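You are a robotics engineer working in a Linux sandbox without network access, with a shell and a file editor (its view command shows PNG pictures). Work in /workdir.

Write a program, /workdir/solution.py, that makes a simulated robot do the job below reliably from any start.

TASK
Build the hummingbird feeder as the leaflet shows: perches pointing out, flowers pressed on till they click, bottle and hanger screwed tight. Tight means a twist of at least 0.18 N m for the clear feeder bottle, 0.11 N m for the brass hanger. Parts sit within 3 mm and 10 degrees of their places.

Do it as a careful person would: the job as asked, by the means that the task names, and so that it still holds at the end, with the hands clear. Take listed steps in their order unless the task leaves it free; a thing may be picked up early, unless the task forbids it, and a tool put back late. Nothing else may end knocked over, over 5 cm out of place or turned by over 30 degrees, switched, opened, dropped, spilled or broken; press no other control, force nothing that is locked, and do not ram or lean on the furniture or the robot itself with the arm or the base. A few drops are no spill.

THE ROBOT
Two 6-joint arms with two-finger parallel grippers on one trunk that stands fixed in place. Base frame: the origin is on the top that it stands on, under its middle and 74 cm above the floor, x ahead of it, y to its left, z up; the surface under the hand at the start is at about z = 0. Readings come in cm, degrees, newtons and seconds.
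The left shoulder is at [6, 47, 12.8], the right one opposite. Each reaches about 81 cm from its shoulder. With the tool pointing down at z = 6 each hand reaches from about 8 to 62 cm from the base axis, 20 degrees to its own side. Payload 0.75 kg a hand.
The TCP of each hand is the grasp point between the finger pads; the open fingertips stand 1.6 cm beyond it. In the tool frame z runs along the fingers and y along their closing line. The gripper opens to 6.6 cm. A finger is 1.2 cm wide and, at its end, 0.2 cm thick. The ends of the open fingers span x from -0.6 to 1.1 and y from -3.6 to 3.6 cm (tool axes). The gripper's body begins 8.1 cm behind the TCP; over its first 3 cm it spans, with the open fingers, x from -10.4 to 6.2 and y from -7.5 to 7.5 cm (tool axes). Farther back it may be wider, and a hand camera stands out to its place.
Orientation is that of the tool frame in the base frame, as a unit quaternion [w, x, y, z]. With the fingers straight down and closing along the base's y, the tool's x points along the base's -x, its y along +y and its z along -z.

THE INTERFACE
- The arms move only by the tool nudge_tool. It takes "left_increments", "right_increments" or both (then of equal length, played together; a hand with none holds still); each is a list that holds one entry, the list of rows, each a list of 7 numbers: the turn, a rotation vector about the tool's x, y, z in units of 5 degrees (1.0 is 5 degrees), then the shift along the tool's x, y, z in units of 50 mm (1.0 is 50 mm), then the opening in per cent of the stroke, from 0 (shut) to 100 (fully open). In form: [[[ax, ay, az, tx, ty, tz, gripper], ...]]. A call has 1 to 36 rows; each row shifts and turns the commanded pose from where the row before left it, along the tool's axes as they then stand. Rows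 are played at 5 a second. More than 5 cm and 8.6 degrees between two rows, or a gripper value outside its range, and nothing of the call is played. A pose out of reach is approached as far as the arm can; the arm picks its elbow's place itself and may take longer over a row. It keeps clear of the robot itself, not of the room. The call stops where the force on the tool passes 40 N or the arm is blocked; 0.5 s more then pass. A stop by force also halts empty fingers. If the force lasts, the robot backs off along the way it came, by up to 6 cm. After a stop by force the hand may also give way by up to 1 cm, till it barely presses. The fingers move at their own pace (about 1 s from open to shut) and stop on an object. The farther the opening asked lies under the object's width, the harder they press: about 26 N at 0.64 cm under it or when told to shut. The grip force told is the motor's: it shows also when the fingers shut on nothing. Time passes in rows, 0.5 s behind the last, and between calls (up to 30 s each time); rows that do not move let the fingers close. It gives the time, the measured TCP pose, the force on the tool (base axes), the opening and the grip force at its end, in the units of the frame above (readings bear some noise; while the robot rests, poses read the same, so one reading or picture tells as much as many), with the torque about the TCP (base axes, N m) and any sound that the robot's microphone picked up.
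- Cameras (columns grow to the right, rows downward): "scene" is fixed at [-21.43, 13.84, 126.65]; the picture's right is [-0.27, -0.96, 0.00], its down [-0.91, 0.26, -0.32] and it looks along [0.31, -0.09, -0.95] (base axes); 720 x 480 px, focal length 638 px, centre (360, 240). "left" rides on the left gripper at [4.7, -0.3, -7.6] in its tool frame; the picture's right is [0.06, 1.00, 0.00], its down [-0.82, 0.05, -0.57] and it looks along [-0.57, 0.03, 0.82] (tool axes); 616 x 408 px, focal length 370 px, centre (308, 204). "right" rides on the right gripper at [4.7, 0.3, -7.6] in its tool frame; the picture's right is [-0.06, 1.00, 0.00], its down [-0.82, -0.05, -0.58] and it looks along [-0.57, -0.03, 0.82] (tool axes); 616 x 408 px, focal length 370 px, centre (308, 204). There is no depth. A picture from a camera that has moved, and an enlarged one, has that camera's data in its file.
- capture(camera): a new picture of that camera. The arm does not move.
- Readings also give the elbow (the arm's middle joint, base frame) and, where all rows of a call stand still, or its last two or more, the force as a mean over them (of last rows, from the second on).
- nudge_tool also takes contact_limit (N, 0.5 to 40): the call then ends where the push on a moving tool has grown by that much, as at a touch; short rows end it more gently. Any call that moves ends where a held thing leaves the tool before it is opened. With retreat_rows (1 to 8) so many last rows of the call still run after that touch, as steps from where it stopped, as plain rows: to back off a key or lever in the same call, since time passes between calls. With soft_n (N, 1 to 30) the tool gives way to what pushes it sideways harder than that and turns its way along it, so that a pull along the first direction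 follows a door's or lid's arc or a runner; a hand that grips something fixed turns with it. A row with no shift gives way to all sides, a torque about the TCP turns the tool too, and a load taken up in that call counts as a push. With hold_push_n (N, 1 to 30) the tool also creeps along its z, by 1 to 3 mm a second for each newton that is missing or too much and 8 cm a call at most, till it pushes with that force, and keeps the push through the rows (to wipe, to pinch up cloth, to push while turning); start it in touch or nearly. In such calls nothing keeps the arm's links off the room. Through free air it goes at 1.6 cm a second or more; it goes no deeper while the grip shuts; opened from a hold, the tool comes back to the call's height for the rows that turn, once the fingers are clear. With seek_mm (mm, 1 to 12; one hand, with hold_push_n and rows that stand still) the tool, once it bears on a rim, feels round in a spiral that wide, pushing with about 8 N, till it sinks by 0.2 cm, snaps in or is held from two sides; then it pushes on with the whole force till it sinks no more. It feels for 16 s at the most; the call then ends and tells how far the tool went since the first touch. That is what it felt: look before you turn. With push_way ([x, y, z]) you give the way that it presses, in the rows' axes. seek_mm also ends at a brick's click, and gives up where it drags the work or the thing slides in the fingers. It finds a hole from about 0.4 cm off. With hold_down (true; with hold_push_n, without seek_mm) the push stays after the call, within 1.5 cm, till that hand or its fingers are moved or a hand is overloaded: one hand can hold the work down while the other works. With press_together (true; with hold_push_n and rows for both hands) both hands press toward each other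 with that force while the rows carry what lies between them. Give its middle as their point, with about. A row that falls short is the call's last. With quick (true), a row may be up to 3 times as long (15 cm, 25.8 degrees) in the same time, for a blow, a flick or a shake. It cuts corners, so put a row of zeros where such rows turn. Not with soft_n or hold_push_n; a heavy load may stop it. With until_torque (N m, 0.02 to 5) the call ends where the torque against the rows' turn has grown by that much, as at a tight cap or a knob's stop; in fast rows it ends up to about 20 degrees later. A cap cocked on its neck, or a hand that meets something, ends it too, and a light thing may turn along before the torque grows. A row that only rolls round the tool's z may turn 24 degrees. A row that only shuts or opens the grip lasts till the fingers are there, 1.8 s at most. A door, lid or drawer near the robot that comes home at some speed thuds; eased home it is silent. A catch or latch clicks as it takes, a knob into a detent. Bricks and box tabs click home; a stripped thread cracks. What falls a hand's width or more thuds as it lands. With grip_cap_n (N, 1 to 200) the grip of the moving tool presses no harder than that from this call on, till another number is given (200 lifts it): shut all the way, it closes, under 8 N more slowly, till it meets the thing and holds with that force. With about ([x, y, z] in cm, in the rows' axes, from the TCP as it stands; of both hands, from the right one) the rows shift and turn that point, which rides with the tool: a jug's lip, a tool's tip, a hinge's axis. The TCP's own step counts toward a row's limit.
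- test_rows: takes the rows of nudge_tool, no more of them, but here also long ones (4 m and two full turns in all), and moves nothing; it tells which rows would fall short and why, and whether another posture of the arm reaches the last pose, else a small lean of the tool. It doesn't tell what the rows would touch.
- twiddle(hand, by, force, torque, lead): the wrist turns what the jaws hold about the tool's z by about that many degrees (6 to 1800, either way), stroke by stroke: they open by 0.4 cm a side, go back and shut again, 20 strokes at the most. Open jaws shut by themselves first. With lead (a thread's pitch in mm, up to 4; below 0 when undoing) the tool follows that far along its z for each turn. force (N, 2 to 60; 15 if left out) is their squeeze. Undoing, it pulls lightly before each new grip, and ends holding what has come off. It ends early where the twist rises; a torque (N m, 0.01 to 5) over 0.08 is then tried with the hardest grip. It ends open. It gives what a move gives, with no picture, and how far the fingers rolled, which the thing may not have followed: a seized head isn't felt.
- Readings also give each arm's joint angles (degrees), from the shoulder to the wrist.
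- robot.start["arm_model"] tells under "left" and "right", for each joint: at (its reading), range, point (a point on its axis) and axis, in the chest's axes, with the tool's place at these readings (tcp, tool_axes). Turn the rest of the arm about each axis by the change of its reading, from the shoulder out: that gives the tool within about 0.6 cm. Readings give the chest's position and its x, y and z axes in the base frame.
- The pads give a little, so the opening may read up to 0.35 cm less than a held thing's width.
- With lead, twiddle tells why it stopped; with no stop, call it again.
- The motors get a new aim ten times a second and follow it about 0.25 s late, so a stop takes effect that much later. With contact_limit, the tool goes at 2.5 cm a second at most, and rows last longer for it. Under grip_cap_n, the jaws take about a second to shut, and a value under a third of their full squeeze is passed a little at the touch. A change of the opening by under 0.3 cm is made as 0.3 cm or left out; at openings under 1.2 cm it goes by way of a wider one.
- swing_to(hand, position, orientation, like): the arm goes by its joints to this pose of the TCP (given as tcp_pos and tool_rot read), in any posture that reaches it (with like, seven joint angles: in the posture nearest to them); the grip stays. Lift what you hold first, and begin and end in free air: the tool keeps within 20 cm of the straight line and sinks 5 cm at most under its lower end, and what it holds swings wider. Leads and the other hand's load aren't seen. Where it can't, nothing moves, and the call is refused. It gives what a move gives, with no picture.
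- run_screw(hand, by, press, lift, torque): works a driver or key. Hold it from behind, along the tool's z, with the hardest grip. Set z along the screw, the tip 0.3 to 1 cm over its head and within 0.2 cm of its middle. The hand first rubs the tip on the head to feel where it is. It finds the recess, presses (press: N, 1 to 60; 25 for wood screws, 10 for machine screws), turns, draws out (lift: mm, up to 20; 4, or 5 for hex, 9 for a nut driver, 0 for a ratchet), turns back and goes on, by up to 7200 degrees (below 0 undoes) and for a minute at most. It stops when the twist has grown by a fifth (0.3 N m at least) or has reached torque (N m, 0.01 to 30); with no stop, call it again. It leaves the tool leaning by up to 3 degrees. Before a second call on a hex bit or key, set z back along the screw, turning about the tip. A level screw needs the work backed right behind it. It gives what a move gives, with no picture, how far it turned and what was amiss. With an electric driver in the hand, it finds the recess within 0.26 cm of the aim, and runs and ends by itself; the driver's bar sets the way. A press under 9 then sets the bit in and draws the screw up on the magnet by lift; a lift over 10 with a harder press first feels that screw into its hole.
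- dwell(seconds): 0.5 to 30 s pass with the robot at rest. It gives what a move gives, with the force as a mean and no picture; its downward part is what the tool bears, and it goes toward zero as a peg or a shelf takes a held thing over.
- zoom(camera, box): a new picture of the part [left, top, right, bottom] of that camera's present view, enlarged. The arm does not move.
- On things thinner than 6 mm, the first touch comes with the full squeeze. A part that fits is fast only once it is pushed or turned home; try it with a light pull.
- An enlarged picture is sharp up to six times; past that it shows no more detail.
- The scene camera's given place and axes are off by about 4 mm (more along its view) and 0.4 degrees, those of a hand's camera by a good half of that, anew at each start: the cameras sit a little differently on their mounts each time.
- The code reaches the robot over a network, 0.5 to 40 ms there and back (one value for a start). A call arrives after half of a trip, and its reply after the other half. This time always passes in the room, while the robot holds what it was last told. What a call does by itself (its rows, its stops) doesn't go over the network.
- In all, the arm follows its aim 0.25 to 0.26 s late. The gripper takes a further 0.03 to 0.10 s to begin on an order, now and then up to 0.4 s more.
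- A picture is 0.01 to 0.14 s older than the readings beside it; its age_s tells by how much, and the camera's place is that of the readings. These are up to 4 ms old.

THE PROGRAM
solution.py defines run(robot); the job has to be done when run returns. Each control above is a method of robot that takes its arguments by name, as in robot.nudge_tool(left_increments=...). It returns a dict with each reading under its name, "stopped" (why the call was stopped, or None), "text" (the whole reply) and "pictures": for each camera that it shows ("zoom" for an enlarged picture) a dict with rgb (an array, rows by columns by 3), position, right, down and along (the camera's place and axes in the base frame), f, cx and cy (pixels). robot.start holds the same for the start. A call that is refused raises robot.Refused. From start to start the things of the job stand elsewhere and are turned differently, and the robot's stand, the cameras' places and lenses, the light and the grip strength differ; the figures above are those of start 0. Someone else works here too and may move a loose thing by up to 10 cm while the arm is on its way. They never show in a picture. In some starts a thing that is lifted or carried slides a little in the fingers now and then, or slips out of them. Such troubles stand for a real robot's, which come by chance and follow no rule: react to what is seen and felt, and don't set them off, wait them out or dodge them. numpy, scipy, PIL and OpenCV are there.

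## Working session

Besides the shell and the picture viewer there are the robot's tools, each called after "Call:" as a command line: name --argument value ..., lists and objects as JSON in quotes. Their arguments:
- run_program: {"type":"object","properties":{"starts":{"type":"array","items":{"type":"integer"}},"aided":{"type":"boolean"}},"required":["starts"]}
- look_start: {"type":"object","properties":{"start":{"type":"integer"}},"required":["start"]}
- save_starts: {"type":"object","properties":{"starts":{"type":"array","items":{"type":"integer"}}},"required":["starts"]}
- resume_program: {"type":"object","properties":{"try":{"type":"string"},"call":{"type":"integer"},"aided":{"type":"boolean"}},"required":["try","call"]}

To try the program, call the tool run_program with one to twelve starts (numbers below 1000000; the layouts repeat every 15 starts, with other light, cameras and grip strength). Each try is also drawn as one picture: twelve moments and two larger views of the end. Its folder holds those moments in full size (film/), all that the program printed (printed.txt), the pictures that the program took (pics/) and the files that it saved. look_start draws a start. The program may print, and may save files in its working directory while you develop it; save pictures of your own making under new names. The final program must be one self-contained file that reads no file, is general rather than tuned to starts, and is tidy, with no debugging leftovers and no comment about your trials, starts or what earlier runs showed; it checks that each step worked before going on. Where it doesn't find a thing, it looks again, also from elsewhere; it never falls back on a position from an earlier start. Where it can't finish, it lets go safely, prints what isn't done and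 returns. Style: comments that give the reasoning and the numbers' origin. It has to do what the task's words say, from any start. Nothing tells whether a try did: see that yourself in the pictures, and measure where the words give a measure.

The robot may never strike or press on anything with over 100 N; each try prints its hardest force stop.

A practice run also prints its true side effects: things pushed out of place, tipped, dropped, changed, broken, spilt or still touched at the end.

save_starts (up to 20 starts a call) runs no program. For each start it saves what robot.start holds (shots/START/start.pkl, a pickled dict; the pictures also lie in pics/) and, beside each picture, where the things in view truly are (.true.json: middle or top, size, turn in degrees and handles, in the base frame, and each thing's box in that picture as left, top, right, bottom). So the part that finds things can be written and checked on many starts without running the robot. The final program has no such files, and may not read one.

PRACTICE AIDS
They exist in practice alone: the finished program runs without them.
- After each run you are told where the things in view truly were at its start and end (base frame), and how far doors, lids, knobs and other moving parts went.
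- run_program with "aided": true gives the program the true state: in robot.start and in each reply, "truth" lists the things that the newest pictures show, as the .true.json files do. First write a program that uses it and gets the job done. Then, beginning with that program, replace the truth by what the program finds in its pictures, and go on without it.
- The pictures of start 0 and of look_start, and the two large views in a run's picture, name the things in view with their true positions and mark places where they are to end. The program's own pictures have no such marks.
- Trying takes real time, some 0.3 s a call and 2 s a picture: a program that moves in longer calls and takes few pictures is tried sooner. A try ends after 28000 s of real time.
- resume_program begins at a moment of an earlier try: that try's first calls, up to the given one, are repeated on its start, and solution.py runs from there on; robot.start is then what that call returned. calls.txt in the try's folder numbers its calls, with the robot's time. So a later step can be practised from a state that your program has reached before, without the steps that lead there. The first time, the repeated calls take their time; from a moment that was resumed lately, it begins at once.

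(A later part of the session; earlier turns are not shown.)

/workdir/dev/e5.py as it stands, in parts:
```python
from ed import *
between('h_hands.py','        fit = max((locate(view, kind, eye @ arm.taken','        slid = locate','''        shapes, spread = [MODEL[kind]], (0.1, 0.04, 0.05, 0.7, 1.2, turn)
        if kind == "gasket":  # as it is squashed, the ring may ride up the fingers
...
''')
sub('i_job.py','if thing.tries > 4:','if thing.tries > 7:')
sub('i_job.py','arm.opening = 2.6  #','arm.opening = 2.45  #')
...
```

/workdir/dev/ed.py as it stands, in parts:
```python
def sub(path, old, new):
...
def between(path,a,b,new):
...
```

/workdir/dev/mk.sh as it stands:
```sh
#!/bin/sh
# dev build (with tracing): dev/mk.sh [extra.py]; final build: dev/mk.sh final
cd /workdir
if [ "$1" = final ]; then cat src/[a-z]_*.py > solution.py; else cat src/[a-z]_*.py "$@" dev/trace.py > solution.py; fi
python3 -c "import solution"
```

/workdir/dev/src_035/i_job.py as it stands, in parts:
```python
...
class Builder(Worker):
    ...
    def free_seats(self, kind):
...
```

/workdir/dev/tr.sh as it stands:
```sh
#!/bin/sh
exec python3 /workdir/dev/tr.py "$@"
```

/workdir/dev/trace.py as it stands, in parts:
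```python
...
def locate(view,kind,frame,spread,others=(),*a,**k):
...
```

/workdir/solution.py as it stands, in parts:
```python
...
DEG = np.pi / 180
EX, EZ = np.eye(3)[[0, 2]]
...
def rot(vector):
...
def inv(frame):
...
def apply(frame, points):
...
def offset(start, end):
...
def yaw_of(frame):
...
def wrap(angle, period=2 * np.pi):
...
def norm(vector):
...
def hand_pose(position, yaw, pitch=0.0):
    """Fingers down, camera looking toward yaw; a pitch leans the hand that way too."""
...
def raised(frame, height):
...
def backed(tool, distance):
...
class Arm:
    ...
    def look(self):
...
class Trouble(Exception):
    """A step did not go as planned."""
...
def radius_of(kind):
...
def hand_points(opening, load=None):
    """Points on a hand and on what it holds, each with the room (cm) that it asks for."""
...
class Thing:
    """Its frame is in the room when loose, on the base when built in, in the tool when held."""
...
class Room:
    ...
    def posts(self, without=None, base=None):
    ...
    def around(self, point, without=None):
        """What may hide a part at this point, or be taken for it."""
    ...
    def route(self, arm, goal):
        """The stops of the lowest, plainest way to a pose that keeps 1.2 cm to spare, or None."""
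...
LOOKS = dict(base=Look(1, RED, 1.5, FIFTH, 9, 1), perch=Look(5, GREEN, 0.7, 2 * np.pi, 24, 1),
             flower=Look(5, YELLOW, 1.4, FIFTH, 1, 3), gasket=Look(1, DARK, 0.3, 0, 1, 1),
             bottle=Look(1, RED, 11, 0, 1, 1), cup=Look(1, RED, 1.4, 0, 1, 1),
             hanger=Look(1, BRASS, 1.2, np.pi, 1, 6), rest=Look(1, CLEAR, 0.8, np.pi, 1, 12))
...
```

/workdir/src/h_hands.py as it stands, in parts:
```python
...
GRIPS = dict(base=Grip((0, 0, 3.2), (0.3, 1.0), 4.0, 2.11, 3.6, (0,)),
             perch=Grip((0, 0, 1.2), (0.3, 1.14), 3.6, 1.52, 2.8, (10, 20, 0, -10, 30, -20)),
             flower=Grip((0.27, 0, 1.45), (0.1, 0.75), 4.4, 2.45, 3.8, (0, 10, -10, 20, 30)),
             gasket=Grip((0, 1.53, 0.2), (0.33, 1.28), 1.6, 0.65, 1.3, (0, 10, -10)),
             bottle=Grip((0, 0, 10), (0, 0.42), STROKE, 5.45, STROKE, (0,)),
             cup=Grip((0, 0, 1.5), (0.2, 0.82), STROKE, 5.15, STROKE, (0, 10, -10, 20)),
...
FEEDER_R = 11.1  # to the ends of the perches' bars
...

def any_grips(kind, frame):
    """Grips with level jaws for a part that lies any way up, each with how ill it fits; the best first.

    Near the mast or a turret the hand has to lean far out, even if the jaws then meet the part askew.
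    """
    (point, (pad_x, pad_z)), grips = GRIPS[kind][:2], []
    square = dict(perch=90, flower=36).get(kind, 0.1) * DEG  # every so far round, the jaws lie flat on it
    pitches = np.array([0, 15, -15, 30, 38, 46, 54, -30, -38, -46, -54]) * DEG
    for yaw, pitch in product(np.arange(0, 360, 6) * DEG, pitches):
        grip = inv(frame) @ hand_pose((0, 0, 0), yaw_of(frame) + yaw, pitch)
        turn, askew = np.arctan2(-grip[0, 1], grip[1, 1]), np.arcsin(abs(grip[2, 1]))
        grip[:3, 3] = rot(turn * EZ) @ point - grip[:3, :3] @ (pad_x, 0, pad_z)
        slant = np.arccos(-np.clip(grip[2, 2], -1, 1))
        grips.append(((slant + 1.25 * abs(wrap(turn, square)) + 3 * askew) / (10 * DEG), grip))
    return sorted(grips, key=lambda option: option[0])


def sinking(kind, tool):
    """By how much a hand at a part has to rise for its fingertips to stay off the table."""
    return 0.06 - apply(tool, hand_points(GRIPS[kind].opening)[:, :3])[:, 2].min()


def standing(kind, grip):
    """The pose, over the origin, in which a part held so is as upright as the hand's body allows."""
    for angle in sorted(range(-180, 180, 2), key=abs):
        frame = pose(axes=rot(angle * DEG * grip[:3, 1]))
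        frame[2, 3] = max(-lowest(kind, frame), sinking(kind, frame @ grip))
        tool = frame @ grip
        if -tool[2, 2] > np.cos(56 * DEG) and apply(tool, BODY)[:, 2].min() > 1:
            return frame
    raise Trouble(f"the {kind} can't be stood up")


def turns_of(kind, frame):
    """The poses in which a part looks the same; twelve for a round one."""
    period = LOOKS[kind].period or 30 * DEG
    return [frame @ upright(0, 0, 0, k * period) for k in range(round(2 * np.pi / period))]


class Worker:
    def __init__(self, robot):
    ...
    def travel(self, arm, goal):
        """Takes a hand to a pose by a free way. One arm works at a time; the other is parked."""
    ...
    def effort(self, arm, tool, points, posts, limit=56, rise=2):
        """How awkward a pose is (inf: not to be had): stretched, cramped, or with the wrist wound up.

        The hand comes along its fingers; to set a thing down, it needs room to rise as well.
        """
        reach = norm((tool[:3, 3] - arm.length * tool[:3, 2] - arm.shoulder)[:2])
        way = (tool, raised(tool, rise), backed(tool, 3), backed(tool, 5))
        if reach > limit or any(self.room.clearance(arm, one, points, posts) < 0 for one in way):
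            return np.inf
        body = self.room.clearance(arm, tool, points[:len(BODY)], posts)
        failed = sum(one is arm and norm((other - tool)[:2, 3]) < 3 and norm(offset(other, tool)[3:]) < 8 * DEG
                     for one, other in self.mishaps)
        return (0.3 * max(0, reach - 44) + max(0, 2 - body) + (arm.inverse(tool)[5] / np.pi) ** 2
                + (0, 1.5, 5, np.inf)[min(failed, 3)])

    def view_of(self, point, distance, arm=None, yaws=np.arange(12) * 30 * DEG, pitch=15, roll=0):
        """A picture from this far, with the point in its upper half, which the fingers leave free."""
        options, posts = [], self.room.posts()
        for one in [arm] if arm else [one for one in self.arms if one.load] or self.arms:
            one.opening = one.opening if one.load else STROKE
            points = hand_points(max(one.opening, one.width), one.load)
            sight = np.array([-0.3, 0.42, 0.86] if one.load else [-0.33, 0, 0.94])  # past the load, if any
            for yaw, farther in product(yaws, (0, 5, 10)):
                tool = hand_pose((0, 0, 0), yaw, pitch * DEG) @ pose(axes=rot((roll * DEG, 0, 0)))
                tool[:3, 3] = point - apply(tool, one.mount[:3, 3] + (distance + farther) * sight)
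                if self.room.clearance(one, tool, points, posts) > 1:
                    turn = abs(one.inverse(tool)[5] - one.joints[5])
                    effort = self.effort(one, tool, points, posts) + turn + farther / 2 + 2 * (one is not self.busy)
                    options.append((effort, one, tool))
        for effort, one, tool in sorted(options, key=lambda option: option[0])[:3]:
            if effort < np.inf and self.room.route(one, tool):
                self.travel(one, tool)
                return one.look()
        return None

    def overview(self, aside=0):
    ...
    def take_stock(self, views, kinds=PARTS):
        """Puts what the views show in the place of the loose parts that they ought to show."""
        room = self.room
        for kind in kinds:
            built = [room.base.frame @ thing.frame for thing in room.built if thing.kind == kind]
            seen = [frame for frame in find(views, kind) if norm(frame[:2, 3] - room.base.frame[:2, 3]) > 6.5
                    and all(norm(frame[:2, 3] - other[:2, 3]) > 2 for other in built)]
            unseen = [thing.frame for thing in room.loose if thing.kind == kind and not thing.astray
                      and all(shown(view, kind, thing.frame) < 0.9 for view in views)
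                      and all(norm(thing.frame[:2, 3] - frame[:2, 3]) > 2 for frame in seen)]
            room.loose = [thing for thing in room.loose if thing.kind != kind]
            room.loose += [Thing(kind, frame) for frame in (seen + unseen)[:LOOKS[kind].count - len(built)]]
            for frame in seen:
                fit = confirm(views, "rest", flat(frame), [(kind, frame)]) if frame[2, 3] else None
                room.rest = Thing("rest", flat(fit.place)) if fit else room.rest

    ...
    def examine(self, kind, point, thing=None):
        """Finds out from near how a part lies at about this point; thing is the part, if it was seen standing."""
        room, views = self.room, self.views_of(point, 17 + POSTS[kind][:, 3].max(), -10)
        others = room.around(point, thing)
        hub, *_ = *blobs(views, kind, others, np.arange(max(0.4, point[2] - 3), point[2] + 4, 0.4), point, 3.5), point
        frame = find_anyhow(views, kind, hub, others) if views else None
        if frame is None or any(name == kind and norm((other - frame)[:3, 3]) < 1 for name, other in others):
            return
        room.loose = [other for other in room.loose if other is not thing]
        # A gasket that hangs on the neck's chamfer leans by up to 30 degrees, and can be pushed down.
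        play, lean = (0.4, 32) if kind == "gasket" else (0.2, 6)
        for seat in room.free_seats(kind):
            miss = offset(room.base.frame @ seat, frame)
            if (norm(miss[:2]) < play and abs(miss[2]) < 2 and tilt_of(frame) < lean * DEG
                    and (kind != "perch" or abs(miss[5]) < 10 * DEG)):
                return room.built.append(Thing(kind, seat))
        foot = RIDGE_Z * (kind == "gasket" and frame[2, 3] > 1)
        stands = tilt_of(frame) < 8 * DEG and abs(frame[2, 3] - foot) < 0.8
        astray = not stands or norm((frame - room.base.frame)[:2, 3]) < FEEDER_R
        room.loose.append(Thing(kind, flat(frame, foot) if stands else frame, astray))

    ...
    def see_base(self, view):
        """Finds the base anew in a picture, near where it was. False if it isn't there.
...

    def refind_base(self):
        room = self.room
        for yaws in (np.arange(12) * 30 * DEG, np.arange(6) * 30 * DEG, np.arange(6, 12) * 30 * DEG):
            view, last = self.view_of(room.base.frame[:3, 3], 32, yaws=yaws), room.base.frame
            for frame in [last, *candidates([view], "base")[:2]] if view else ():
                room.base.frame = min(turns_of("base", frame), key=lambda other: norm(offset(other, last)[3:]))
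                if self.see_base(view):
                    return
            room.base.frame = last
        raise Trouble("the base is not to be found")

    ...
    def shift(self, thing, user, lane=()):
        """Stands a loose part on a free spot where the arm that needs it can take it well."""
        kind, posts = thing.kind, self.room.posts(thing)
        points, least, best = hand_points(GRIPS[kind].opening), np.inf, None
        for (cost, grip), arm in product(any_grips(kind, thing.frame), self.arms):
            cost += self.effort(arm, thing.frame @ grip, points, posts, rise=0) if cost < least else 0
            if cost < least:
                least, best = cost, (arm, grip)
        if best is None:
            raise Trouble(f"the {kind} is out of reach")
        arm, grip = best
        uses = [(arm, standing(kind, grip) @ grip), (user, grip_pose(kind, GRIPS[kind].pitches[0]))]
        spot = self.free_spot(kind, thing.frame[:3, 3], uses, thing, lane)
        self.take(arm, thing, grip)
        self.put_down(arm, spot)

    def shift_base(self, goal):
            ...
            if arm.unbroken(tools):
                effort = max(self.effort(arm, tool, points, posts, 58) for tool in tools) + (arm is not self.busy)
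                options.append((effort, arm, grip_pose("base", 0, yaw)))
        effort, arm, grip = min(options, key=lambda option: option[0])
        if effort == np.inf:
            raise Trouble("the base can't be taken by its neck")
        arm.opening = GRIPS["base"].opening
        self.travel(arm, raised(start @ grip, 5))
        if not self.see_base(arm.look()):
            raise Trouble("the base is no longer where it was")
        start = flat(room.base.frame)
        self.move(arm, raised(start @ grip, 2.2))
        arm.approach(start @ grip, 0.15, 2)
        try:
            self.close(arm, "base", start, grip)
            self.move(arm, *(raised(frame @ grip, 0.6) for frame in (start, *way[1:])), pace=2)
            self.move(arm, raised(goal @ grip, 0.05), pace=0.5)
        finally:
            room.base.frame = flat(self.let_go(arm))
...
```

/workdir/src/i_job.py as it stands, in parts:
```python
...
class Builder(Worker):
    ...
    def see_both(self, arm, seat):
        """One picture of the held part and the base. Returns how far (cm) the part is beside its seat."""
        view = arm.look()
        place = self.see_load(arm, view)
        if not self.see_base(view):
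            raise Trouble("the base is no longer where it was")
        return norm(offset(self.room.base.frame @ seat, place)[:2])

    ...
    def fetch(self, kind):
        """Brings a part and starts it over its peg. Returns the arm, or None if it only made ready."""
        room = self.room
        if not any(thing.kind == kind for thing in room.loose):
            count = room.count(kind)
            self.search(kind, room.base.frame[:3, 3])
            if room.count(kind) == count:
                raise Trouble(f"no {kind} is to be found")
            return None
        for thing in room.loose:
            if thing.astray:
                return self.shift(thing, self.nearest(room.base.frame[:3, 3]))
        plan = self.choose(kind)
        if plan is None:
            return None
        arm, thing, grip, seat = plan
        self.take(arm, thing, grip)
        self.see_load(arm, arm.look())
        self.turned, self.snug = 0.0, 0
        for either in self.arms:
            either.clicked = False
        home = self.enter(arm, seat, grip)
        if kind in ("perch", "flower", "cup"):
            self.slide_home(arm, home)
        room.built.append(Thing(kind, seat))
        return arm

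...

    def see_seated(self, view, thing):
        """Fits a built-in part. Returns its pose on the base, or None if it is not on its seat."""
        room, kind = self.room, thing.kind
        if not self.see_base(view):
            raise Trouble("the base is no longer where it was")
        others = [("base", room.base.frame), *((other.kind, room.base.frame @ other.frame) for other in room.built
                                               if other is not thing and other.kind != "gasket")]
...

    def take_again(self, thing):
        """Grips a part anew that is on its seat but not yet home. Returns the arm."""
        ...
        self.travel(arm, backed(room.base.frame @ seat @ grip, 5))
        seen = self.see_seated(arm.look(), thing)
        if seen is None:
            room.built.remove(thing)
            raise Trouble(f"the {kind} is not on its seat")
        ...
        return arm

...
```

```bash
cd /workdir && cp -r src dev/src_049 && cd dev && cat > p50.py <<'EOF'
from ed import *
# --- any_grips: raise the hand where its fingertips would be in the table
between('h_hands.py','def any_grips','def standing','''def sinking(kind, tool):
    """By how much a hand at a part has to rise for its fingertips to stay off the table."""
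    return 0.06 - apply(tool, hand_points(GRIPS[kind].opening)[:, :3])[:, 2].min()


def any_grips(kind, frame):
    """Grips with level jaws for a part that lies any way up, each with how ill it fits.

    Near the mast or a turret the hand has to lean far out, even if the jaws then meet the part askew.
    """
    point, (pad_x, pad_z) = GRIPS[kind][:2]
    square = dict(perch=90, flower=36).get(kind, 0.1) * DEG  # every so far round, the jaws lie flat on it
    pitches = np.array([0, 15, -15, 30, 38, 46, 54, -30, -38, -46, -54]) * DEG
    for yaw, pitch in product(np.arange(0, 360, 6) * DEG, pitches):
        grip = inv(frame) @ hand_pose((0, 0, 0), yaw_of(frame) + yaw, pitch)
        turn, askew = np.arctan2(-grip[0, 1], grip[1, 1]), np.arcsin(abs(grip[2, 1]))
        grip[:3, 3] = rot(turn * EZ) @ point - grip[:3, :3] @ (pad_x, 0, pad_z)
        slant, rise = np.arccos(-np.clip(grip[2, 2], -1, 1)), max(0, sinking(kind, frame @ grip))
        misfit = (slant + 1.25 * abs(wrap(turn, square)) + 3 * askew) / (10 * DEG) + 4 * max(0, rise - 0.4)
        yield misfit, inv(frame) @ raised(frame @ grip, rise)


''')
# --- mishaps are noted at the pose that the hand comes from
sub('h_hands.py','''        failed = sum(one is arm and norm((other - tool)[:2, 3]) < 3 and norm(offset(other, tool)[3:]) < 8 * DEG
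                     for one, other in self.mishaps)
''','''        failed = sum(one is arm and norm(offset(other, tool)[3:]) < 8 * DEG
                     and min(norm((other - stop)[:2, 3]) for stop in way) < 3 for one, other in self.mishaps)
''')
# --- a shared choice of the easiest pose that has a free way
sub('h_hands.py','''    def view_of(self, point''','''    def easiest(self, options, tries):
        """Of these (effort, arm, tool, ...), the easiest to which there is a free way, less its effort; or None."""
        ranked = sorted((option for option in options if option[0] < np.inf), key=lambda option: option[0])
        return next((option[1:] for option in ranked[tries] if self.room.route(*option[1:3])), None)

    def view_of(self, point''')
sub('h_hands.py','''        for effort, one, tool in sorted(options, key=lambda option: option[0])[:3]:
            if effort < np.inf and self.room.route(one, tool):
                self.travel(one, tool)
                return one.look()
        return None
''','''        best = self.easiest(options, slice(3))
        if best is None:
            return None
        self.travel(*best)
        return best[0].look()
''')
sub('h_hands.py','''        kind, posts = thing.kind, self.room.posts(thing)
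        points, least, best = hand_points(GRIPS[kind].opening), np.inf, None
        for (cost, grip), arm in product(any_grips(kind, thing.frame), self.arms):
            cost += self.effort(arm, thing.frame @ grip, points, posts, rise=0) if cost < least else 0
            if cost < least:
                least, best = cost, (arm, grip)
        if best is None:
            raise Trouble(f"the {kind} is out of reach")
        arm, grip = best
''','''        kind, posts, options = thing.kind, self.room.posts(thing), []
        points = hand_points(GRIPS[kind].opening)
        for (misfit, grip), arm in product(any_grips(kind, thing.frame), self.arms):
            arm.opening, tool = GRIPS[kind].opening, thing.frame @ grip
            options.append((misfit + self.effort(arm, tool, points, posts, rise=0), arm, backed(tool, 5), grip))
        best = self.easiest(options, slice(0, 60, 3))  # neighbours in the ranking are much alike
        if best is None:
            raise Trouble(f"the {kind} is out of reach")
        arm, _, grip = best
''')
# --- seats
sub('h_hands.py','''        others = room.around(point, thing)
        hub, *_''','''        for seat in room.free_seats(kind):
            if thing is None and norm((room.base.frame @ seat)[:2, 3] - point[:2]) < 1 and any(
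                    self.see_base(view) and self.see_seated(view, Thing(kind, seat)) is not None for view in views):
                return room.built.append(Thing(kind, seat))
        others = room.around(point, thing)
        hub, *_''')
between('i_job.py','    def see_seated','    def take_again','')
sub('h_hands.py','''    def refind_base(self):''','''    def check_base(self, view):
        """Makes sure of the base in a picture, and returns the picture."""
        if not self.see_base(view):
            raise Trouble("the base is no longer where it was")
        return view

    def see_seated(self, view, thing):
        """Fits a built-in part. Returns its pose on the base, or None if it is not on its seat."""
        room, kind = self.room, thing.kind
        others = [("base", room.base.frame), *((other.kind, room.base.frame @ other.frame) for other in room.built
                                               if other is not thing and other.kind != "gasket")]
        spread = (0.1, 0.1, 0.3, 1, 1, 10 if LOOKS[kind].period else 0.01)
        fit = locate(view, kind, room.base.frame @ thing.frame, spread, others, LOOKS[kind].fits)
        seen = inv(room.base.frame) @ fit.place
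        # A part on its peg is seen within 0.12 cm of it; high up, the base's lean adds to that,
        # which is known to half a degree. The hanger's thin, shiny ring shows poorly.
        near = norm((seen - thing.frame)[:2, 3]) < 0.18 + 0.5 * DEG * thing.frame[2, 3]
        return seen if near and fit.quality > (0.4 if kind == "hanger" else 0.5) else None

    def refind_base(self):''')
sub('h_hands.py','''        if not self.see_base(arm.look()):
            raise Trouble("the base is no longer where it was")
        start = flat''','''        self.check_base(arm.look())
        start = flat''')
sub('i_job.py','''        if not self.see_base(view):
            raise Trouble("the base is no longer where it was")
        return norm''','''        self.check_base(view)
        return norm''')
sub('i_job.py','''        if not self.see_base(arm.look()):
            raise Trouble("the base is no longer where it was")
''','''        self.check_base(arm.look())
''')
sub('i_job.py','''        seen = self.see_seated(arm.look(), thing)
        if seen is None:
''','''        seen = self.see_seated(self.check_base(arm.look()), thing)
        if seen is None:
''')
sub('i_job.py','''        seen = self.see_seated(arm.look(), thing)
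        if seen is None and''','''        seen = self.see_seated(self.check_base(arm.look()), thing)
        if seen is None and''')
# --- astray parts wait
sub('i_job.py','''        for thing in room.loose:
            if thing.astray:
                return self.shift''','''        # A fallen part waits till the others are out of its way, unless it lies on the feeder.
        ready = any(thing.kind == kind and not thing.astray for thing in room.loose)
        for thing in room.loose:
            on_feeder = norm((thing.frame - room.base.frame)[:2, 3]) < FEEDER_R + radius_of(thing.kind)
            if thing.astray and (on_feeder or thing.kind == kind and not ready):
                return self.shift''')
sub('i_job.py','''if thing.kind == kind]
        for arm, (rank, pitch)''','''if thing.kind == kind and not thing.astray]
        for arm, (rank, pitch)''')
EOF
python3 p50.py && cd .. && cat dev/trace.py | head -80; dev/mk.sh; awk 'length>120' solution.py | head
```

```text
# ---- dev tracing (not part of the final program)
import pickle,time,traceback
np.set_printoptions(precision=2, suppress=True, linewidth=200)
LOG=[];TXT=[]
def say(*a): TXT.append('%d %s'%(LOG[-1]['n'],' '.join(str(x) for x in a)))
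class Spy:
    def __init__(s,r): s.r=r;s.start=r.start;s.Refused=r.Refused;s.n=0;LOG.append(dict(n=0,call='start',kw={},r=r.start))
    def __getattr__(s,name):
        def f(**kw):
            s.n+=1;out=getattr(s.r,name)(**kw)
            LOG.append(dict(n=s.n,call=name,kw=kw,r=out))
            if name!='capture' and (out['stopped'] or 'heard' in out['text'] or 'out of reach' in out['text'] or 'short' in out['text']): say('   !!',out['stopped'],ext(out)[:300])
            return out
        return f
def ext(r): return ' | '.join(l for l in r['text'].split('\n') if not l.startswith(('left_','right_','chest','time','left joints','right joints')))
def o6(a,b): return offset(a,b)*[10,10,10,57.3,57.3,57.3]
DEPTH=[0]
_locate=locate
def locate(view,kind,frame,spread,others=(),*a,**k):
    f=_locate(view,kind,frame,spread,others,*a,**k)
    sh=k.get('shape',a[2] if len(a)>2 else None)
    if kind=='base' and sh and len(sh)>len(MODEL['base']): kind='feeder%d'%(len(sh)>len(MODEL['base'])+60)
    if not DEPTH[0]:
        say('      fit',kind,'q%.2f'%f.quality,o6(frame,f.place).round(1))
        LOG[view.n].setdefault('fits',[]).append((kind,f.frame,[(n,inv(view.camera)@p) for n,p in others],inv(view.camera)@frame,spread,f.quality))
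    return f
_find=find
def find(views,kind):
    DEPTH[0]+=1
    try: out=_find(views,kind)
    finally: DEPTH[0]-=1
    say('   find',kind,' '.join('(%.1f %.1f%s)'%(*f[:2,3],' up' if f[2,3] else '') for f in out));return out
_fa=find_anyhow
def find_anyhow(views,kind,point,others):
    DEPTH[0]+=1;t=time.process_time()
    try: out=_fa(views,kind,point,others)
    finally: DEPTH[0]-=1
    LOG[views[-1].n]['anyhow']=(kind,point,others,out,[v.n for v in views])
    say('   anyhow',kind,len(views),point,'->',None if out is None else '%s tilt %.0f'%(out[:3,3],tilt_of(out)/DEG),'%.0fs'%(time.process_time()-t))
    if out is not None: [locate(v,kind,out,(.05,.05,.05,1,1,1),others,reaches=(3,2.5)) for v in views]
    say('    truth',[(t['name'][-6:],t['centre'],t['tilt']) for t in LOG[-1]['r'].get('truth',[]) if norm(np.array(t['centre'][:2])-point[:2])<7 and kind in t['name']])
    return out
_bl=blobs
def blobs(*a):
    out=_bl(*a);say('   blobs',*[b.round(1) for b in out[:5]]);return out
_cal=calibrate
def calibrate(S,b):
    out=_cal(S,b);say('calib',out[1].round(1),out[0][:2,3],[(a.slip/DEG).round(1) for a in {s[0].side:s[0] for s in S}.values()]);return out
def wrapm(cls,name,pre=None,post=None):
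    f=getattr(cls,name)
    def g(self,*a,**k):
        if pre: pre(self,*a,**k)
        out=f(self,*a,**k)
        if post: post(self,out,*a,**k)
        return out
    setattr(cls,name,g)
def st(A):
    r=A.reply;k=A.side+'_';return 'p%s e%s F%s w%.2f'%(A.hand[:3,3].round(1),((A.hand[:3,3]-A.goal[:3,3])*10).round(1),np.array(r.get(k+'mean force',r[k+'ft_force'])),A.width)
def _look(A,v):
    v.n=len(LOG)-1;LOG[-1].update(state=dict(slip=A.slip.copy(),mount=A.mount.copy(),gain=A.gain.copy(),width=A.width))
wrapm(Arm,'look',post=_look)
wrapm(Arm,'approach',pre=lambda A,*a,**k:setattr(A,'n0',len(LOG)),post=lambda A,o,*a,**k:say('    approach x%d'%(len(LOG)-A.n0),st(A)))
wrapm(Arm,'lean',post=lambda A,o,p,*a,**k:say('    lean',p,st(A)))
wrapm(Arm,'grip',post=lambda A,o,p,*a,**k:say('    grip',p,'w',A.width,A.reply[A.side+'_grasp_force']))
wrapm(Arm,'roll',post=lambda A,o,p,*a,**k:say('    roll %.0f tw %.3f M %.2f'%(p/DEG,A.twist,A.reply[A.side+'_moment'][2]),st(A)))
wrapm(Worker,'travel',post=lambda s,o,A,g:say('   travel',A.side,st(A),'yaw %.0f'%(A.split(g)[5]/DEG)))
wrapm(Worker,'take',pre=lambda s,A,t,g:say(' TAKE',t.kind,A.side,t.frame[:2,3],'pitch %.0f lean %.0f'%(np.arctan2(g[2,0],-g[2,2])/DEG,np.arcsin((t.frame@g)[2,0])/DEG)))
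wrapm(Worker,'shift',pre=lambda s,t,*a:say('SHIFT',t.kind))
wrapm(Worker,'shift_base',pre=lambda s,g:say('SHIFT BASE',o6(flat(s.room.base.frame),g),g[:2,3]))
wrapm(Worker,'search',pre=lambda s,*a:say('SEARCH',*a))
wrapm(Worker,'see_load',post=lambda s,o,A,v:say('     load vs taken',o6(A.taken,A.load.frame).round(1)))
wrapm(Builder,'see_both',post=lambda s,o,*a:say('     miss %.2f'%o))
def snap(s):
    R=s.room;t=lambda x:x and (x.kind,x.frame.copy())
    LOG[-1]['room']=dict(base=t(R.base),rest=t(R.rest),leaflet=R.leaflet,loose=[t(x) for x in R.loose],built=[t(x) for x in R.built],arms=[dict(slip=A.slip.copy(),mount=A.mount.copy(),joints=A.joints.copy(),gain=A.gain.copy()) for A in s.arms],busy=s.busy and s.busy.side)
wrapm(Builder,'add',pre=lambda s,k:(say('ADD',k,'cpu %.0f'%time.process_time()),snap(s)))
wrapm(Builder,'recover',pre=lambda s,*a:say('RECOVER'))
_print=print
def print(*a):
    def __init__(s,r): s.r=r;s.start=r.start;s.Refused=r.Refused;s.n=0;LOG.append(dict(n=0,call='start',kw={},r=r.start))
            if name!='capture' and (out['stopped'] or 'heard' in out['text'] or 'out of reach' in out['text'] or 'short' in out['text']): say('   !!',out['stopped'],ext(out)[:300])
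def ext(r): return ' | '.join(l for l in r['text'].split('\n') if not l.startswith(('left_','right_','chest','time','left joints','right joints')))
        LOG[view.n].setdefault('fits',[]).append((kind,f.frame,[(n,inv(view.camera)@p) for n,p in others],inv(view.camera)@frame,spread,f.quality))
    say('   anyhow',kind,len(views),point,'->',None if out is None else '%s tilt %.0f'%(out[:3,3],tilt_of(out)/DEG),'%.0fs'%(time.process_time()-t))
    say('    truth',[(t['name'][-6:],t['centre'],t['tilt']) for t in LOG[-1]['r'].get('truth',[]) if norm(np.array(t['centre'][:2])-point[:2])<7 and kind in t['name']])
    out=_cal(S,b);say('calib',out[1].round(1),out[0][:2,3],[(a.slip/DEG).round(1) for a in {s[0].side:s[0] for s in S}.values()]);return out
    r=A.reply;k=A.side+'_';return 'p%s e%s F%s w%.2f'%(A.hand[:3,3].round(1),((A.hand[:3,3]-A.goal[:3,3])*10).round(1),np.array(r.get(k+'mean force',r[k+'ft_force'])),A.width)
wrapm(Arm,'approach',pre=lambda A,*a,**k:setattr(A,'n0',len(LOG)),post=lambda A,o,*a,**k:say('    approach x%d'%(len(LOG)-A.n0),st(A)))
wrapm(Arm,'roll',post=lambda A,o,p,*a,**k:say('    roll %.0f tw %.3f M %.2f'%(p/DEG,A.twist,A.reply[A.side+'_moment'][2]),st(A)))
```

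```bash
cd /workdir
dev/mk.sh dev/inj.py && python3 -m pyflakes solution.py 2>/dev/null | head
```

```text
(no output)
```

Call:
run_program --starts '[1,4,10,13,2,6]' --aided true

```text
start 1: the program ran to its end; ended at 1812 s after 903 calls; force stops 0; side effects: hf gasket on the floor; picture: runs/050_start1/film.png
truly, at the start (base frame, cm): feeder base middle [17.4, 4.5, 2.0], turned -60.0 degrees; green perch middle [16.7, 22.0, 0.8], turned -88.0 degrees; green perch middle [18.1, 29.4, 0.8], turned -83.0 degrees; green perch middle [10.8, 31.7, 0.8], turned -89.0 degrees; green perch middle [32.6, 16.9, 0.8], turned -71.0 degrees; green perch middle [33.7, 25.4, 0.8], turned -117.0 degrees; black gasket middle [-0.2, -15.4, 2.0], turned -108.0 degrees; red ant guard cup middle [22.5, -24.5, 1.0], turned -104.0 degrees; yellow flower middle [-1.3, 21.5, 0.8], turned -71.0 degrees; yellow flower middle [3.4, 24.3, 0.8], turned -89.0 degrees; yellow flower middle [2.0, 30.3, 0.8], turned -81.0 degrees; yellow flower middle [3.0, 14.4, 0.8], turned -91.0 degrees; yellow flower middle [9.9, 22.9, 0.8], turned -88.0 degrees; clear feeder bottle middle [30.0, -15.7, 7.1], turned -67.0 degrees; leaflet middle [48.8, -11.6, 13.3], turned -92.0 degrees; gasket rest middle [-0.2, -15.4, 0.9], turned -108.0 degrees
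truly, at the end (base frame, cm): feeder base middle [19.0, -3.0, 2.0], turned -134.0 degrees; green perch middle [27.9, -4.6, 1.6], turned -8.0 degrees; green perch middle [20.8, -11.9, 1.6], turned -80.0 degrees; green perch middle [13.2, 2.7, 1.6], turned 136.0 degrees; green perch middle [23.2, 4.4, 1.6], turned 64.0 degrees; green perch middle [11.7, -7.4, 1.6], turned -152.0 degrees; red ant guard cup middle [22.5, -24.5, 1.0], turned -104.0 degrees; yellow flower middle [16.1, -0.2, 3.0], turned 153.0 degrees; yellow flower middle [23.9, -4.0, 3.0], turned 9.0 degrees; yellow flower middle [21.4, 0.8, 3.0], turned 81.0 degrees; yellow flower middle [20.1, -7.9, 3.0], turned -62.0 degrees; yellow flower middle [15.3, -5.5, 3.0], turned -134.0 degrees; clear feeder bottle middle [30.0, -15.7, 7.1], turned -67.0 degrees
309 Trouble: INJ gasket [  2. -13.  13.].
401 Trouble: no gasket is to be found.
450 Trouble: no gasket is to be found.
500 Trouble: no gasket is to be found.
550 Trouble: no gasket is to be found.
599 Trouble: no gasket is to be found.
648 Trouble: no gasket is to be found.
699 Trouble: no gasket is to be found.
748 Trouble: no gasket is to be found.
797 Trouble: no gasket is to be found.
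847 Trouble: no gasket is to be found.
897 Trouble: no gasket is to be found.
902 Stopped: Trouble('the gasket could not be built in')
903 Not built in: 1 x gasket, 1 x bottle, 1 x cup, 1 x hanger.

start 4: the program ran to its end; ended at 1975 s after 992 calls; force stops 0; side effects: hf gasket on the floor; picture: runs/050_start4/film.png
truly, at the start (base frame, cm): feeder base middle [16.5, 5.2, 2.0], turned -75.0 degrees; green perch middle [16.7, 22.3, 0.8], turned -106.0 degrees; green perch middle [18.7, 29.7, 0.8], turned -82.0 degrees; green perch middle [12.1, 34.3, 0.8], turned -100.0 degrees; green perch middle [35.3, 20.6, 0.8], turned -104.0 degrees; green perch middle [30.1, 28.9, 0.8], turned -74.0 degrees; black gasket middle [2.8, -11.0, 2.0], turned -58.0 degrees; red ant guard cup middle [21.8, -25.3, 1.0], turned -100.0 degrees; yellow flower middle [-1.3, 11.0, 0.8], turned -66.0 degrees; yellow flower middle [0.6, 19.6, 0.8], turned -93.0 degrees; yellow flower middle [1.1, 25.9, 0.8], turned -105.0 degrees; yellow flower middle [7.4, 19.8, 0.8], turned -89.0 degrees; yellow flower middle [6.2, 25.3, 0.8], turned -94.0 degrees; clear feeder bottle middle [23.7, -13.6, 7.1], turned -102.0 degrees; brass hanger middle [6.5, -28.5, 2.1], turned -62.0 degrees; leaflet middle [47.7, -8.1, 13.3], turned -83.0 degrees
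truly, at the end (base frame, cm): feeder base middle [18.1, 0.9, 2.0], turned -135.0 degrees; green perch middle [19.7, -8.1, 1.6], turned -81.0 degrees; green perch middle [27.0, -0.9, 1.6], turned -9.0 degrees; green perch middle [12.4, 6.6, 1.6], turned 135.0 degrees; green perch middle [10.7, -3.4, 1.6], turned -153.0 degrees; green perch middle [22.4, 8.2, 1.6], turned 63.0 degrees; red ant guard cup middle [21.8, -25.3, 1.0], turned -100.0 degrees; yellow flower middle [19.2, -4.1, 3.0], turned 10.0 degrees; yellow flower middle [20.6, 4.6, 3.0], turned 80.0 degrees; yellow flower middle [23.0, -0.3, 3.0], turned 9.0 degrees; yellow flower middle [14.3, -1.6, 3.0], turned -135.0 degrees; yellow flower middle [15.2, 3.8, 3.0], turned 152.0 degrees; clear feeder bottle middle [23.7, -13.6, 7.1], turned -102.0 degrees; brass hanger middle [6.5, -28.5, 2.1], turned -62.0 degrees
396 Trouble: INJ gasket [17.  1. 16.].
490 Trouble: no gasket is to be found.
540 Trouble: no gasket is to be found.
589 Trouble: no gasket is to be found.
639 Trouble: no gasket is to be found.
689 Trouble: no gasket is to be found.
738 Trouble: no gasket is to be found.
787 Trouble: no gasket is to be found.
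837 Trouble: no gasket is to be found.
887 Trouble: no gasket is to be found.
937 Trouble: no gasket is to be found.
986 Trouble: no gasket is to be found.
991 Stopped: Trouble('the gasket could not be built in')
992 Not built in: 1 x gasket, 1 x bottle, 1 x cup, 1 x hanger.

start 10: the program ran to its end; ended at 613 s after 386 calls; force stops 0; side effects: none; picture: runs/050_start10/film.png
truly, at the start (base frame, cm): feeder base middle [16.1, 7.1, 2.0], turned -98.0 degrees; green perch middle [18.3, 21.9, 0.8], turned -94.0 degrees; green perch middle [20.8, 28.5, 0.8], turned -74.0 degrees; green perch middle [22.5, 39.8, 0.8], turned -66.0 degrees; green perch middle [27.1, 20.7, 0.8], turned -79.0 degrees; green perch middle [38.5, 25.0, 0.8], turned -67.0 degrees; black gasket middle [9.1, -9.8, 2.0], turned -104.0 degrees; red ant guard cup middle [9.8, -21.6, 1.0], turned -87.0 degrees; yellow flower middle [-0.3, 9.9, 0.8], turned -69.0 degrees; yellow flower middle [3.6, 26.3, 0.8], turned -120.0 degrees; yellow flower middle [9.9, 34.5, 0.8], turned -115.0 degrees; yellow flower middle [4.0, 20.9, 0.8], turned -93.0 degrees; yellow flower middle [8.9, 24.6, 0.8], turned -83.0 degrees; clear feeder bottle middle [17.8, -19.3, 7.1], turned -103.0 degrees; brass hanger middle [-1.1, -23.5, 2.1], turned -99.0 degrees; leaflet middle [45.1, -7.8, 13.3], turned -103.0 degrees
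truly, at the end (base frame, cm): feeder base middle [16.0, 8.0, 2.0], turned -130.0 degrees; green perch middle [19.6, 15.7, 1.6], turned 68.0 degrees; green perch middle [25.0, 7.1, 1.6], turned -4.0 degrees; green perch middle [9.7, 13.1, 1.6], turned 140.0 degrees; green perch middle [9.1, 3.0, 1.6], turned -148.0 degrees; green perch middle [18.5, -0.8, 1.6], turned -76.0 degrees; black gasket middle [9.1, -9.8, 2.0], turned -104.0 degrees; red ant guard cup middle [9.8, -21.6, 1.0], turned -87.0 degrees; yellow flower middle [-0.3, 9.9, 0.8], turned -69.0 degrees; yellow flower middle [12.9, 10.6, 3.0], turned 158.0 degrees; yellow flower middle [12.3, 13.8, 1.5], turned -57.0 degrees; yellow flower middle [12.5, 5.2, 3.0], turned -129.0 degrees; yellow flower middle [21.0, 7.3, 3.0], turned 15.0 degrees; clear feeder bottle middle [17.8, -19.3, 7.1], turned -103.0 degrees; brass hanger middle [-1.1, -23.5, 2.1], turned -99.0 degrees
76 Trouble: there is no free way for the left arm.
200 Trouble: the perch is not seen on its seat.
309 Trouble: INJ flower [17. 16.  7.].
330 Trouble: the flower is out of reach.
335 Trouble: the flower is out of reach.
340 Trouble: the flower is out of reach.
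345 Trouble: the flower is out of reach.
350 Trouble: the flower is out of reach.
355 Trouble: the flower is out of reach.
360 Trouble: the flower is out of reach.
365 Trouble: the flower is out of reach.
370 Trouble: the flower is out of reach.
375 Trouble: the flower is out of reach.
380 Trouble: the flower is out of reach.
385 Stopped: Trouble('the flower could not be built in')
386 Not built in: 2 x flower, 1 x gasket, 1 x bottle, 1 x cup, 1 x hanger.

start 13: the program ran to its end; ended at 1229 s after 783 calls; force stops 0; side effects: none; picture: runs/050_start13/film.png
truly, at the start (base frame, cm): feeder base middle [14.4, 5.9, 2.0], turned -89.0 degrees; green perch middle [27.1, 17.0, 0.8], turned -89.0 degrees; green perch middle [26.8, 34.3, 0.8], turned -72.0 degrees; clear feeder bottle middle [18.3, -7.9, 7.1], turned -91.0 degrees
truly, at the end (base frame, cm): feeder base middle [22.0, -0.5, 2.0], turned 110.0 degrees; green perch middle [29.6, 2.3, 1.6], turned 20.0 degrees; green perch middle [21.2, 8.0, 1.6], turned 92.0 degrees; green perch middle [26.9, -7.5, 1.6], turned -52.0 degrees; red ant guard cup middle [21.6, -0.7, 14.8], turned 39.0 degrees; yellow flower middle [24.3, -4.3, 3.0], turned -178.0 degrees; yellow flower middle [18.9, -4.5, 3.0], turned -106.0 degrees; yellow flower middle [25.8, 0.9, 3.0], turned 110.0 degrees; yellow flower middle [17.1, 0.6, 3.0], turned 110.0 degrees; yellow flower middle [21.3, 3.9, 3.0], turned 110.0 degrees; clear feeder bottle middle [21.5, -0.7, 9.7], turned -4.0 degrees
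69 Trouble: INJ perch [23. 12.  7.].
279 Trouble: INJ flower [13.  3.  8.].
389 Trouble: INJ bottle [ 18. -12.  13.].
783 The feeder is built.

start 2: the program ran to its end; ended at 1176 s after 690 calls; force stops 0; side effects: none; picture: runs/050_start2/film.png
truly, at the start (base frame, cm): feeder base middle [20.1, 4.9, 2.0], turned -105.0 degrees; green perch middle [18.6, 21.5, 0.8], turned -102.0 degrees; green perch middle [10.0, 33.8, 0.8], turned -109.0 degrees; green perch middle [31.1, 36.9, 0.8], turned -79.0 degrees; green perch middle [27.3, 20.1, 0.8], turned -49.0 degrees; green perch middle [18.6, 34.7, 0.8], turned -118.0 degrees; black gasket middle [4.0, -11.8, 2.0], turned -103.0 degrees; red ant guard cup middle [1.8, -23.4, 1.0], turned -57.0 degrees; yellow flower middle [-1.5, 13.6, 0.8], turned -98.0 degrees; yellow flower middle [2.8, 18.5, 0.8], turned -89.0 degrees; yellow flower middle [4.3, 33.4, 0.8], turned -80.0 degrees; yellow flower middle [9.4, 19.8, 0.8], turned -66.0 degrees; yellow flower middle [13.4, 27.7, 0.8], turned -77.0 degrees; clear feeder bottle middle [24.1, -18.1, 7.1], turned -91.0 degrees; brass hanger middle [-1.4, -30.6, 2.1], turned -80.0 degrees
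truly, at the end (base frame, cm): feeder base middle [19.0, -2.8, 2.0], turned -119.0 degrees; green perch middle [21.2, 5.4, 1.6], turned 80.0 degrees; green perch middle [23.1, -10.9, 1.6], turned -63.0 degrees; green perch middle [28.1, -2.0, 1.6], turned 7.0 degrees; green perch middle [11.9, 1.2, 1.6], turned 151.0 degrees; green perch middle [13.1, -8.9, 1.6], turned -137.0 degrees; red ant guard cup middle [19.5, -3.1, 14.8], turned -80.0 degrees; yellow flower middle [16.1, -6.2, 3.0], turned -120.0 degrees; yellow flower middle [15.4, -0.8, 3.0], turned 169.0 degrees; yellow flower middle [21.4, -7.3, 3.0], turned -48.0 degrees; yellow flower middle [20.4, 1.5, 3.0], turned 24.0 degrees; yellow flower middle [24.0, -2.5, 3.0], turned 25.0 degrees; clear feeder bottle middle [19.5, -3.1, 9.7], turned -53.0 degrees; brass hanger middle [4.9, -2.9, 1.2], turned 162.0 degrees
265 Trouble: INJ flower [12. 20.  9.].
326 Trouble: the flower does not stand yet.
356 Trouble: the flower does not stand yet.
455 Trouble: INJ bottle [21. -7. 17.].
614 Trouble: INJ hanger [20. -3. 21.].
634 Trouble: the hanger is out of reach.
639 Trouble: the hanger is out of reach.
644 Trouble: the hanger is out of reach.
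649 Trouble: the hanger is out of reach.
654 Trouble: the hanger is out of reach.
659 Trouble: the hanger is out of reach.
664 Trouble: the hanger is out of reach.
669 Trouble: the hanger is out of reach.
674 Trouble: the hanger is out of reach.
679 Trouble: the hanger is out of reach.
684 Trouble: the hanger is out of reach.
689 Stopped: Trouble('the hanger could not be built in')
690 Not built in: 1 x hanger.

start 6: the program ran to its end; ended at 1281 s after 777 calls; force stops 0; side effects: none; picture: runs/050_start6/film.png
truly, at the start (base frame, cm): feeder base middle [16.7, 2.2, 2.0], turned -79.0 degrees; green perch middle [17.8, 19.6, 0.8], turned -118.0 degrees; green perch middle [12.6, 32.3, 0.8], turned -84.0 degrees; green perch middle [19.0, 42.2, 0.8], turned -71.0 degrees; green perch middle [27.7, 22.2, 0.8], turned -77.0 degrees; green perch middle [23.2, 33.8, 0.8], turned -92.0 degrees; black gasket middle [3.8, -15.9, 2.0], turned -64.0 degrees; red ant guard cup middle [10.1, -25.4, 1.0], turned -55.0 degrees; yellow flower middle [-1.2, 7.5, 0.8], turned -73.0 degrees; yellow flower middle [4.4, 20.1, 0.8], turned -71.0 degrees; yellow flower middle [-0.6, 32.3, 0.8], turned -71.0 degrees; yellow flower middle [0.5, 12.4, 0.8], turned -115.0 degrees; yellow flower middle [18.1, 25.6, 0.8], turned -95.0 degrees; clear feeder bottle middle [19.4, -15.4, 7.1], turned -104.0 degrees; brass hanger middle [-1.0, -28.5, 2.1], turned -93.0 degrees; leaflet middle [44.6, 5.6, 13.3], turned -92.0 degrees
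truly, at the end (base frame, cm): feeder base middle [18.0, -1.5, 2.0], turned 120.0 degrees; green perch middle [23.9, -7.6, 1.6], turned -42.0 degrees; green perch middle [25.0, 2.6, 1.6], turned 30.0 degrees; green perch middle [15.7, 6.7, 1.6], turned 102.0 degrees; green perch middle [14.0, -9.7, 1.6], turned -114.0 degrees; green perch middle [8.9, -0.9, 1.6], turned 174.0 degrees; black gasket middle [17.5, -1.7, 2.4], turned 126.0 degrees; red ant guard cup middle [17.5, -1.8, 14.8], turned -79.0 degrees; yellow flower middle [15.6, -6.0, 3.0], turned -168.0 degrees; yellow flower middle [21.5, 0.5, 3.0], turned 48.0 degrees; yellow flower middle [20.9, -4.8, 3.0], turned 48.0 degrees; yellow flower middle [12.9, -1.3, 3.0], turned 120.0 degrees; yellow flower middle [16.6, 2.7, 3.0], turned 119.0 degrees; clear feeder bottle middle [17.5, -1.8, 9.7], turned -109.0 degrees; brass hanger middle [17.5, -1.8, 17.9], turned 50.0 degrees
100 Trouble: INJ perch [23. 23.  6.].
227 Trouble: the fingers missed the flower.
405 Trouble: INJ gasket [16. -2.  8.].
611 Trouble: INJ hanger [  3. -22.   9.].
777 The feeder is built.
```

```bash
cd /workdir && dev/tr.sh 050_start10 300 336 | cut -c1-220 | head -40; dev/tr.sh 050_start10 66 82 | cut -c1-200 | head -20; dev/tr.sh 050_start2 612 636 | cut -c1-200 | head -30; cat dev/replay.py
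```

```text
300 fit flower q.87 [-.9 -.3 .4 0 . 2. ]
302 approach x1 p[10.7 33.6 2.6] e[0.8 -0. -0.7] F[1.8 -1.1 5.3] w4.44
303 lean 0 p[10.4 33.8 2. ] e[0.7 -0.4 -1.2] F[0.9 -0.3 4.7] w4.44
304 grip 0 w 2.45 33.1
306 fit flower q.74 [.4 0 .3 0 .1 0 ]
309 grip 0 w .0 24.2
309 PRINT Trouble: INJ flower [17. 16. 7.].
309 RECOVER
311 grip 3.8 w 3.81 .0
313 travel left p[16.4 8.4 23.3] e[2.6 3. -2. ] F[-3.1 10. -4.7] w6.61 yaw 30
314 fit base q.92 [.1 -.2 -.1 0 0 -.3]
314 SEARCH flower [16.71 16.33 7.19]
315 travel left p[16.2 16.8 25.6] e[-1.3 -0.5 1.7] F[3.1 -9.3 3.7] w6.61 yaw 30
317 travel left p[16.8 15.8 25.2] e[-0.1 0.9 -2.4] F[-0.1 1.2 1.7] w6.61 yaw -180
319 travel left p[17.3 16. 25.4] e[0.4 -0.6 -0.6] F[-2.4 8.2 -5.4] w6.61 yaw -120
320 find flower (-0.2 9.9) (11.9 4.0) (12.7 10.2)
321 travel left p[5.5 9.2 15.1] e[0.5 -1.3 1.2] F[-0.3 -1.9 4. ] w6.61 yaw -180
323 travel left p[2. 12.2 10.7] e[1.1 -2.1 0.3] F[0.2 -10.3 -0.2] w6.61 yaw -120
324 blobs [. 1. 1.2]
324 anyhow flower 2 [. 1. 1.2] -> [-.37 9.8 -.24] tilt 1 4s
324 fit flower q.76 [.1 .1 0 -.1 0 . ]
324 truth [('flower', [-.3, 9.9, .8], 0)]
324 blobs [12. 13.5 1. ]
325 travel left p[8.7 14.1 10.6] e[-0.3 -0.2 -0.9] F[0. 6.6 -1.5] w6.61 yaw 0
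327 travel left p[15. 12.8 10.7] e[-2.7 -1.4 0.3] F[-3.3 8.3 -1.6] w6.61 yaw -180
329 travel left p[14.1 16.1 10.7] e[-0.1 0.2 0.2] F[4.1 -7.7 -0.5] w6.61 yaw -120
330 blobs [12. 13.8 2. ]
330 anyhow flower 3 [12. 13.75 2. ] -> [12.69 14.16 2.05] tilt 125 7s
330 fit flower q.94 [0 0 0 0 0 0]
330 truth [('flower', [12.9, 1.6, 3.0], 0), ('flower', [12.3, 13.8, 1.5], 124)]
330 ADD flower cpu 54
330 SHIFT flower
330 PRINT Trouble: the flower is out of reach.
330 RECOVER
332 grip 4.4 w 4.41 .0
334 travel left p[16.6 7. 23.4] e[0.8 1.3 0.1] F[-1.4 12.1 -5.5] w6.61 yaw -150
335 fit base q.90 [. .2 .2 0 0 0 ]
335 ADD flower cpu 56
335 SHIFT flower
335 PRINT Trouble: the flower is out of reach.
67 fit base q.87 [-.5 .6 .2 0 0 -.3]
67 fit perch q.81 [.3 1.2 -1.9 -.1 1. .1]
67 ADD perch cpu 26
67 TAKE perch left [26.87 21.94] pitch 10 lean 10
68 travel left p[27. 20.7 7.1] e[-1.5 0.6 -0.8] F[5.2 -8.8 -2.3] w3.57 yaw -78
69 fit perch q.86 [1.6 -.9 .5 0 0 -.1]
72 approach x2 p[27. 21.2 3. ] e[0.3 0.1 0.1] F[1.2 -0.3 3.6] w3.57
73 lean 0 p[26.9 21.2 2.4] e[0.1 -0.9 1.2] F[1.8 -1.1 4.3] w3.57
74 grip 0 w 1.5 32.9
76 fit perch q.86 [-.5 0 2.4 .5 .2 -.2]
76 PRINT Trouble: there is no free way for the left arm.
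76 RECOVER
79 travel left p[9.9 18.2 20.8] e[1. 2.6 0.3] F[0.8 -2.6 -5.6] w1.47 yaw -150
80 fit base q.92 [-.2 -.3 -.1 0 -.1 .4]
81 fit perch q.88 [-.6 -.1 -1. 0 3.7 .1]
82 travel left p[-0.7 14.5 5.1] e[-0.1 -0.3 -1.3] F[-1.2 -1.8 4.2] w1.47 yaw -225
613 !! None heard: thud
614 grip 0 w .0 25.3
614 PRINT Trouble: INJ hanger [2. -3. 21.].
614 RECOVER
616 grip 3.2 w 3.21 .1
618 travel right p[19.7 -3.4 23.3] e[3.5 -0.9 -2.9] F[5.2 13.3 4.3] w6.59 yaw -30
619 fit feeder1 q.75 [-.3 .1 -.4 0 0 -.1]
619 SEARCH hanger [19.79 -2.92 21.27]
620 travel right p[29.9 -47.1 29.6] e[-0.8 -0.6 -4.3] F[-5.7 0.1 -4.9] w6.59 yaw 0
621 travel left p[19. -3.3 25.8] e[-6.4 -2.6 3.8] F[-6.1 14.4 -7.5] w6.59 yaw 60
623 travel left p[29.9 47.1 29.5] e[-1.2 0.6 -4.7] F[-5.5 -1.3 -6.6] w6.59 yaw 0
624 travel right p[19.4 -2.4 26.2] e[-4.4 1.3 5.4] F[-1.9 -12.6 -6. ] w6.59 yaw 180
626 travel right p[19.6 -2.6 25.6] e[1.1 0.8 -0.2] F[2.8 9.9 2.4] w6.59 yaw 240
627 find hanger (21.6 -7.5)
627 blobs [5. -4.5 1. ] [26.2 .8 1. ]
628 travel right p[2. -10.9 17.5] e[2.1 -0.7 1.2] F[-1.3 9.2 1.1] w6.59 yaw 60
630 travel right p[7.5 -8.3 13. ] e[-1. 0.9 -0.9] F[-1.6 -8.1 -0.8] w6.59 yaw 120
632 travel right p[29.9 -46.9 29.5] e[-1.2 0.9 -4.7] F[-4.9 1. -5.6] w6.59 yaw 0
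633 travel left p[8.1 1.1 17.6] e[-4.1 -5.1 4.3] F[-0.1 10.6 -3.8] w6.59 yaw -120
634 blobs [5. -4.2 .8]
634 anyhow hanger 3 [5. -4.25 .8 ] -> [4. -4.73 1.11] tilt 89 11s
634 fit hanger q.74 [. .1 -.1 -.2 0 -.1]
634 truth [('hanger', [4.9, -2.9, 1.2], 88)]
634 ADD hanger cpu 118
634 SHIFT hanger
634 PRINT Trouble: the hanger is out of reach.
634 RECOVER
636 grip 4.0 w 4.0 .0
# replay(run, upto) -> Builder in the state it had when asking for call upto+1 (code must make the same calls)
from vlib import *
load('a','b','c','d','e','f','g','h','i',g=globals())
class Done(BaseException): pass
class Fake:
    Refused=ValueError
    def __init__(s,L,upto): s.L=L;s.n=0;s.start=L[0]['r'];s.upto=upto
    def __getattr__(s,name):
        def f(**kw):
            if s.n>=min(s.upto,len(s.L)-1): raise Done
            s.n+=1;e=s.L[s.n];assert e['call']==name,(s.n,name)
            r=dict(e['r']);r['pictures']={k:dict(p,rgb=cv2.imdecode(p['rgb'],1)) for k,p in r.get('pictures',{}).items()}
            return r
        return f
def replay(run,upto):
    B=Builder(Fake(log(run),upto))
    try: B.build()
    except Done: pass
    except Trouble as t: print('trouble',t)
    return B
def restore(run,n):
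    """state from the snapshot at an ADD"""
    L=log(run);B=Builder(Fake(L,0));S=L[n]['room'];T=lambda x:x and Thing(*x);R=B.room
    R.base,R.rest,R.leaflet=T(S['base']),T(S['rest']),S['leaflet'];R.loose=[T(x) for x in S['loose']];R.built=[T(x) for x in S['built']]
    for t in R.built: t.fast=True
    for A,s in zip(B.arms,S['arms']):
        A.__dict__.update(s)
        if A.side==S['busy']: B.busy=A
    return B
```

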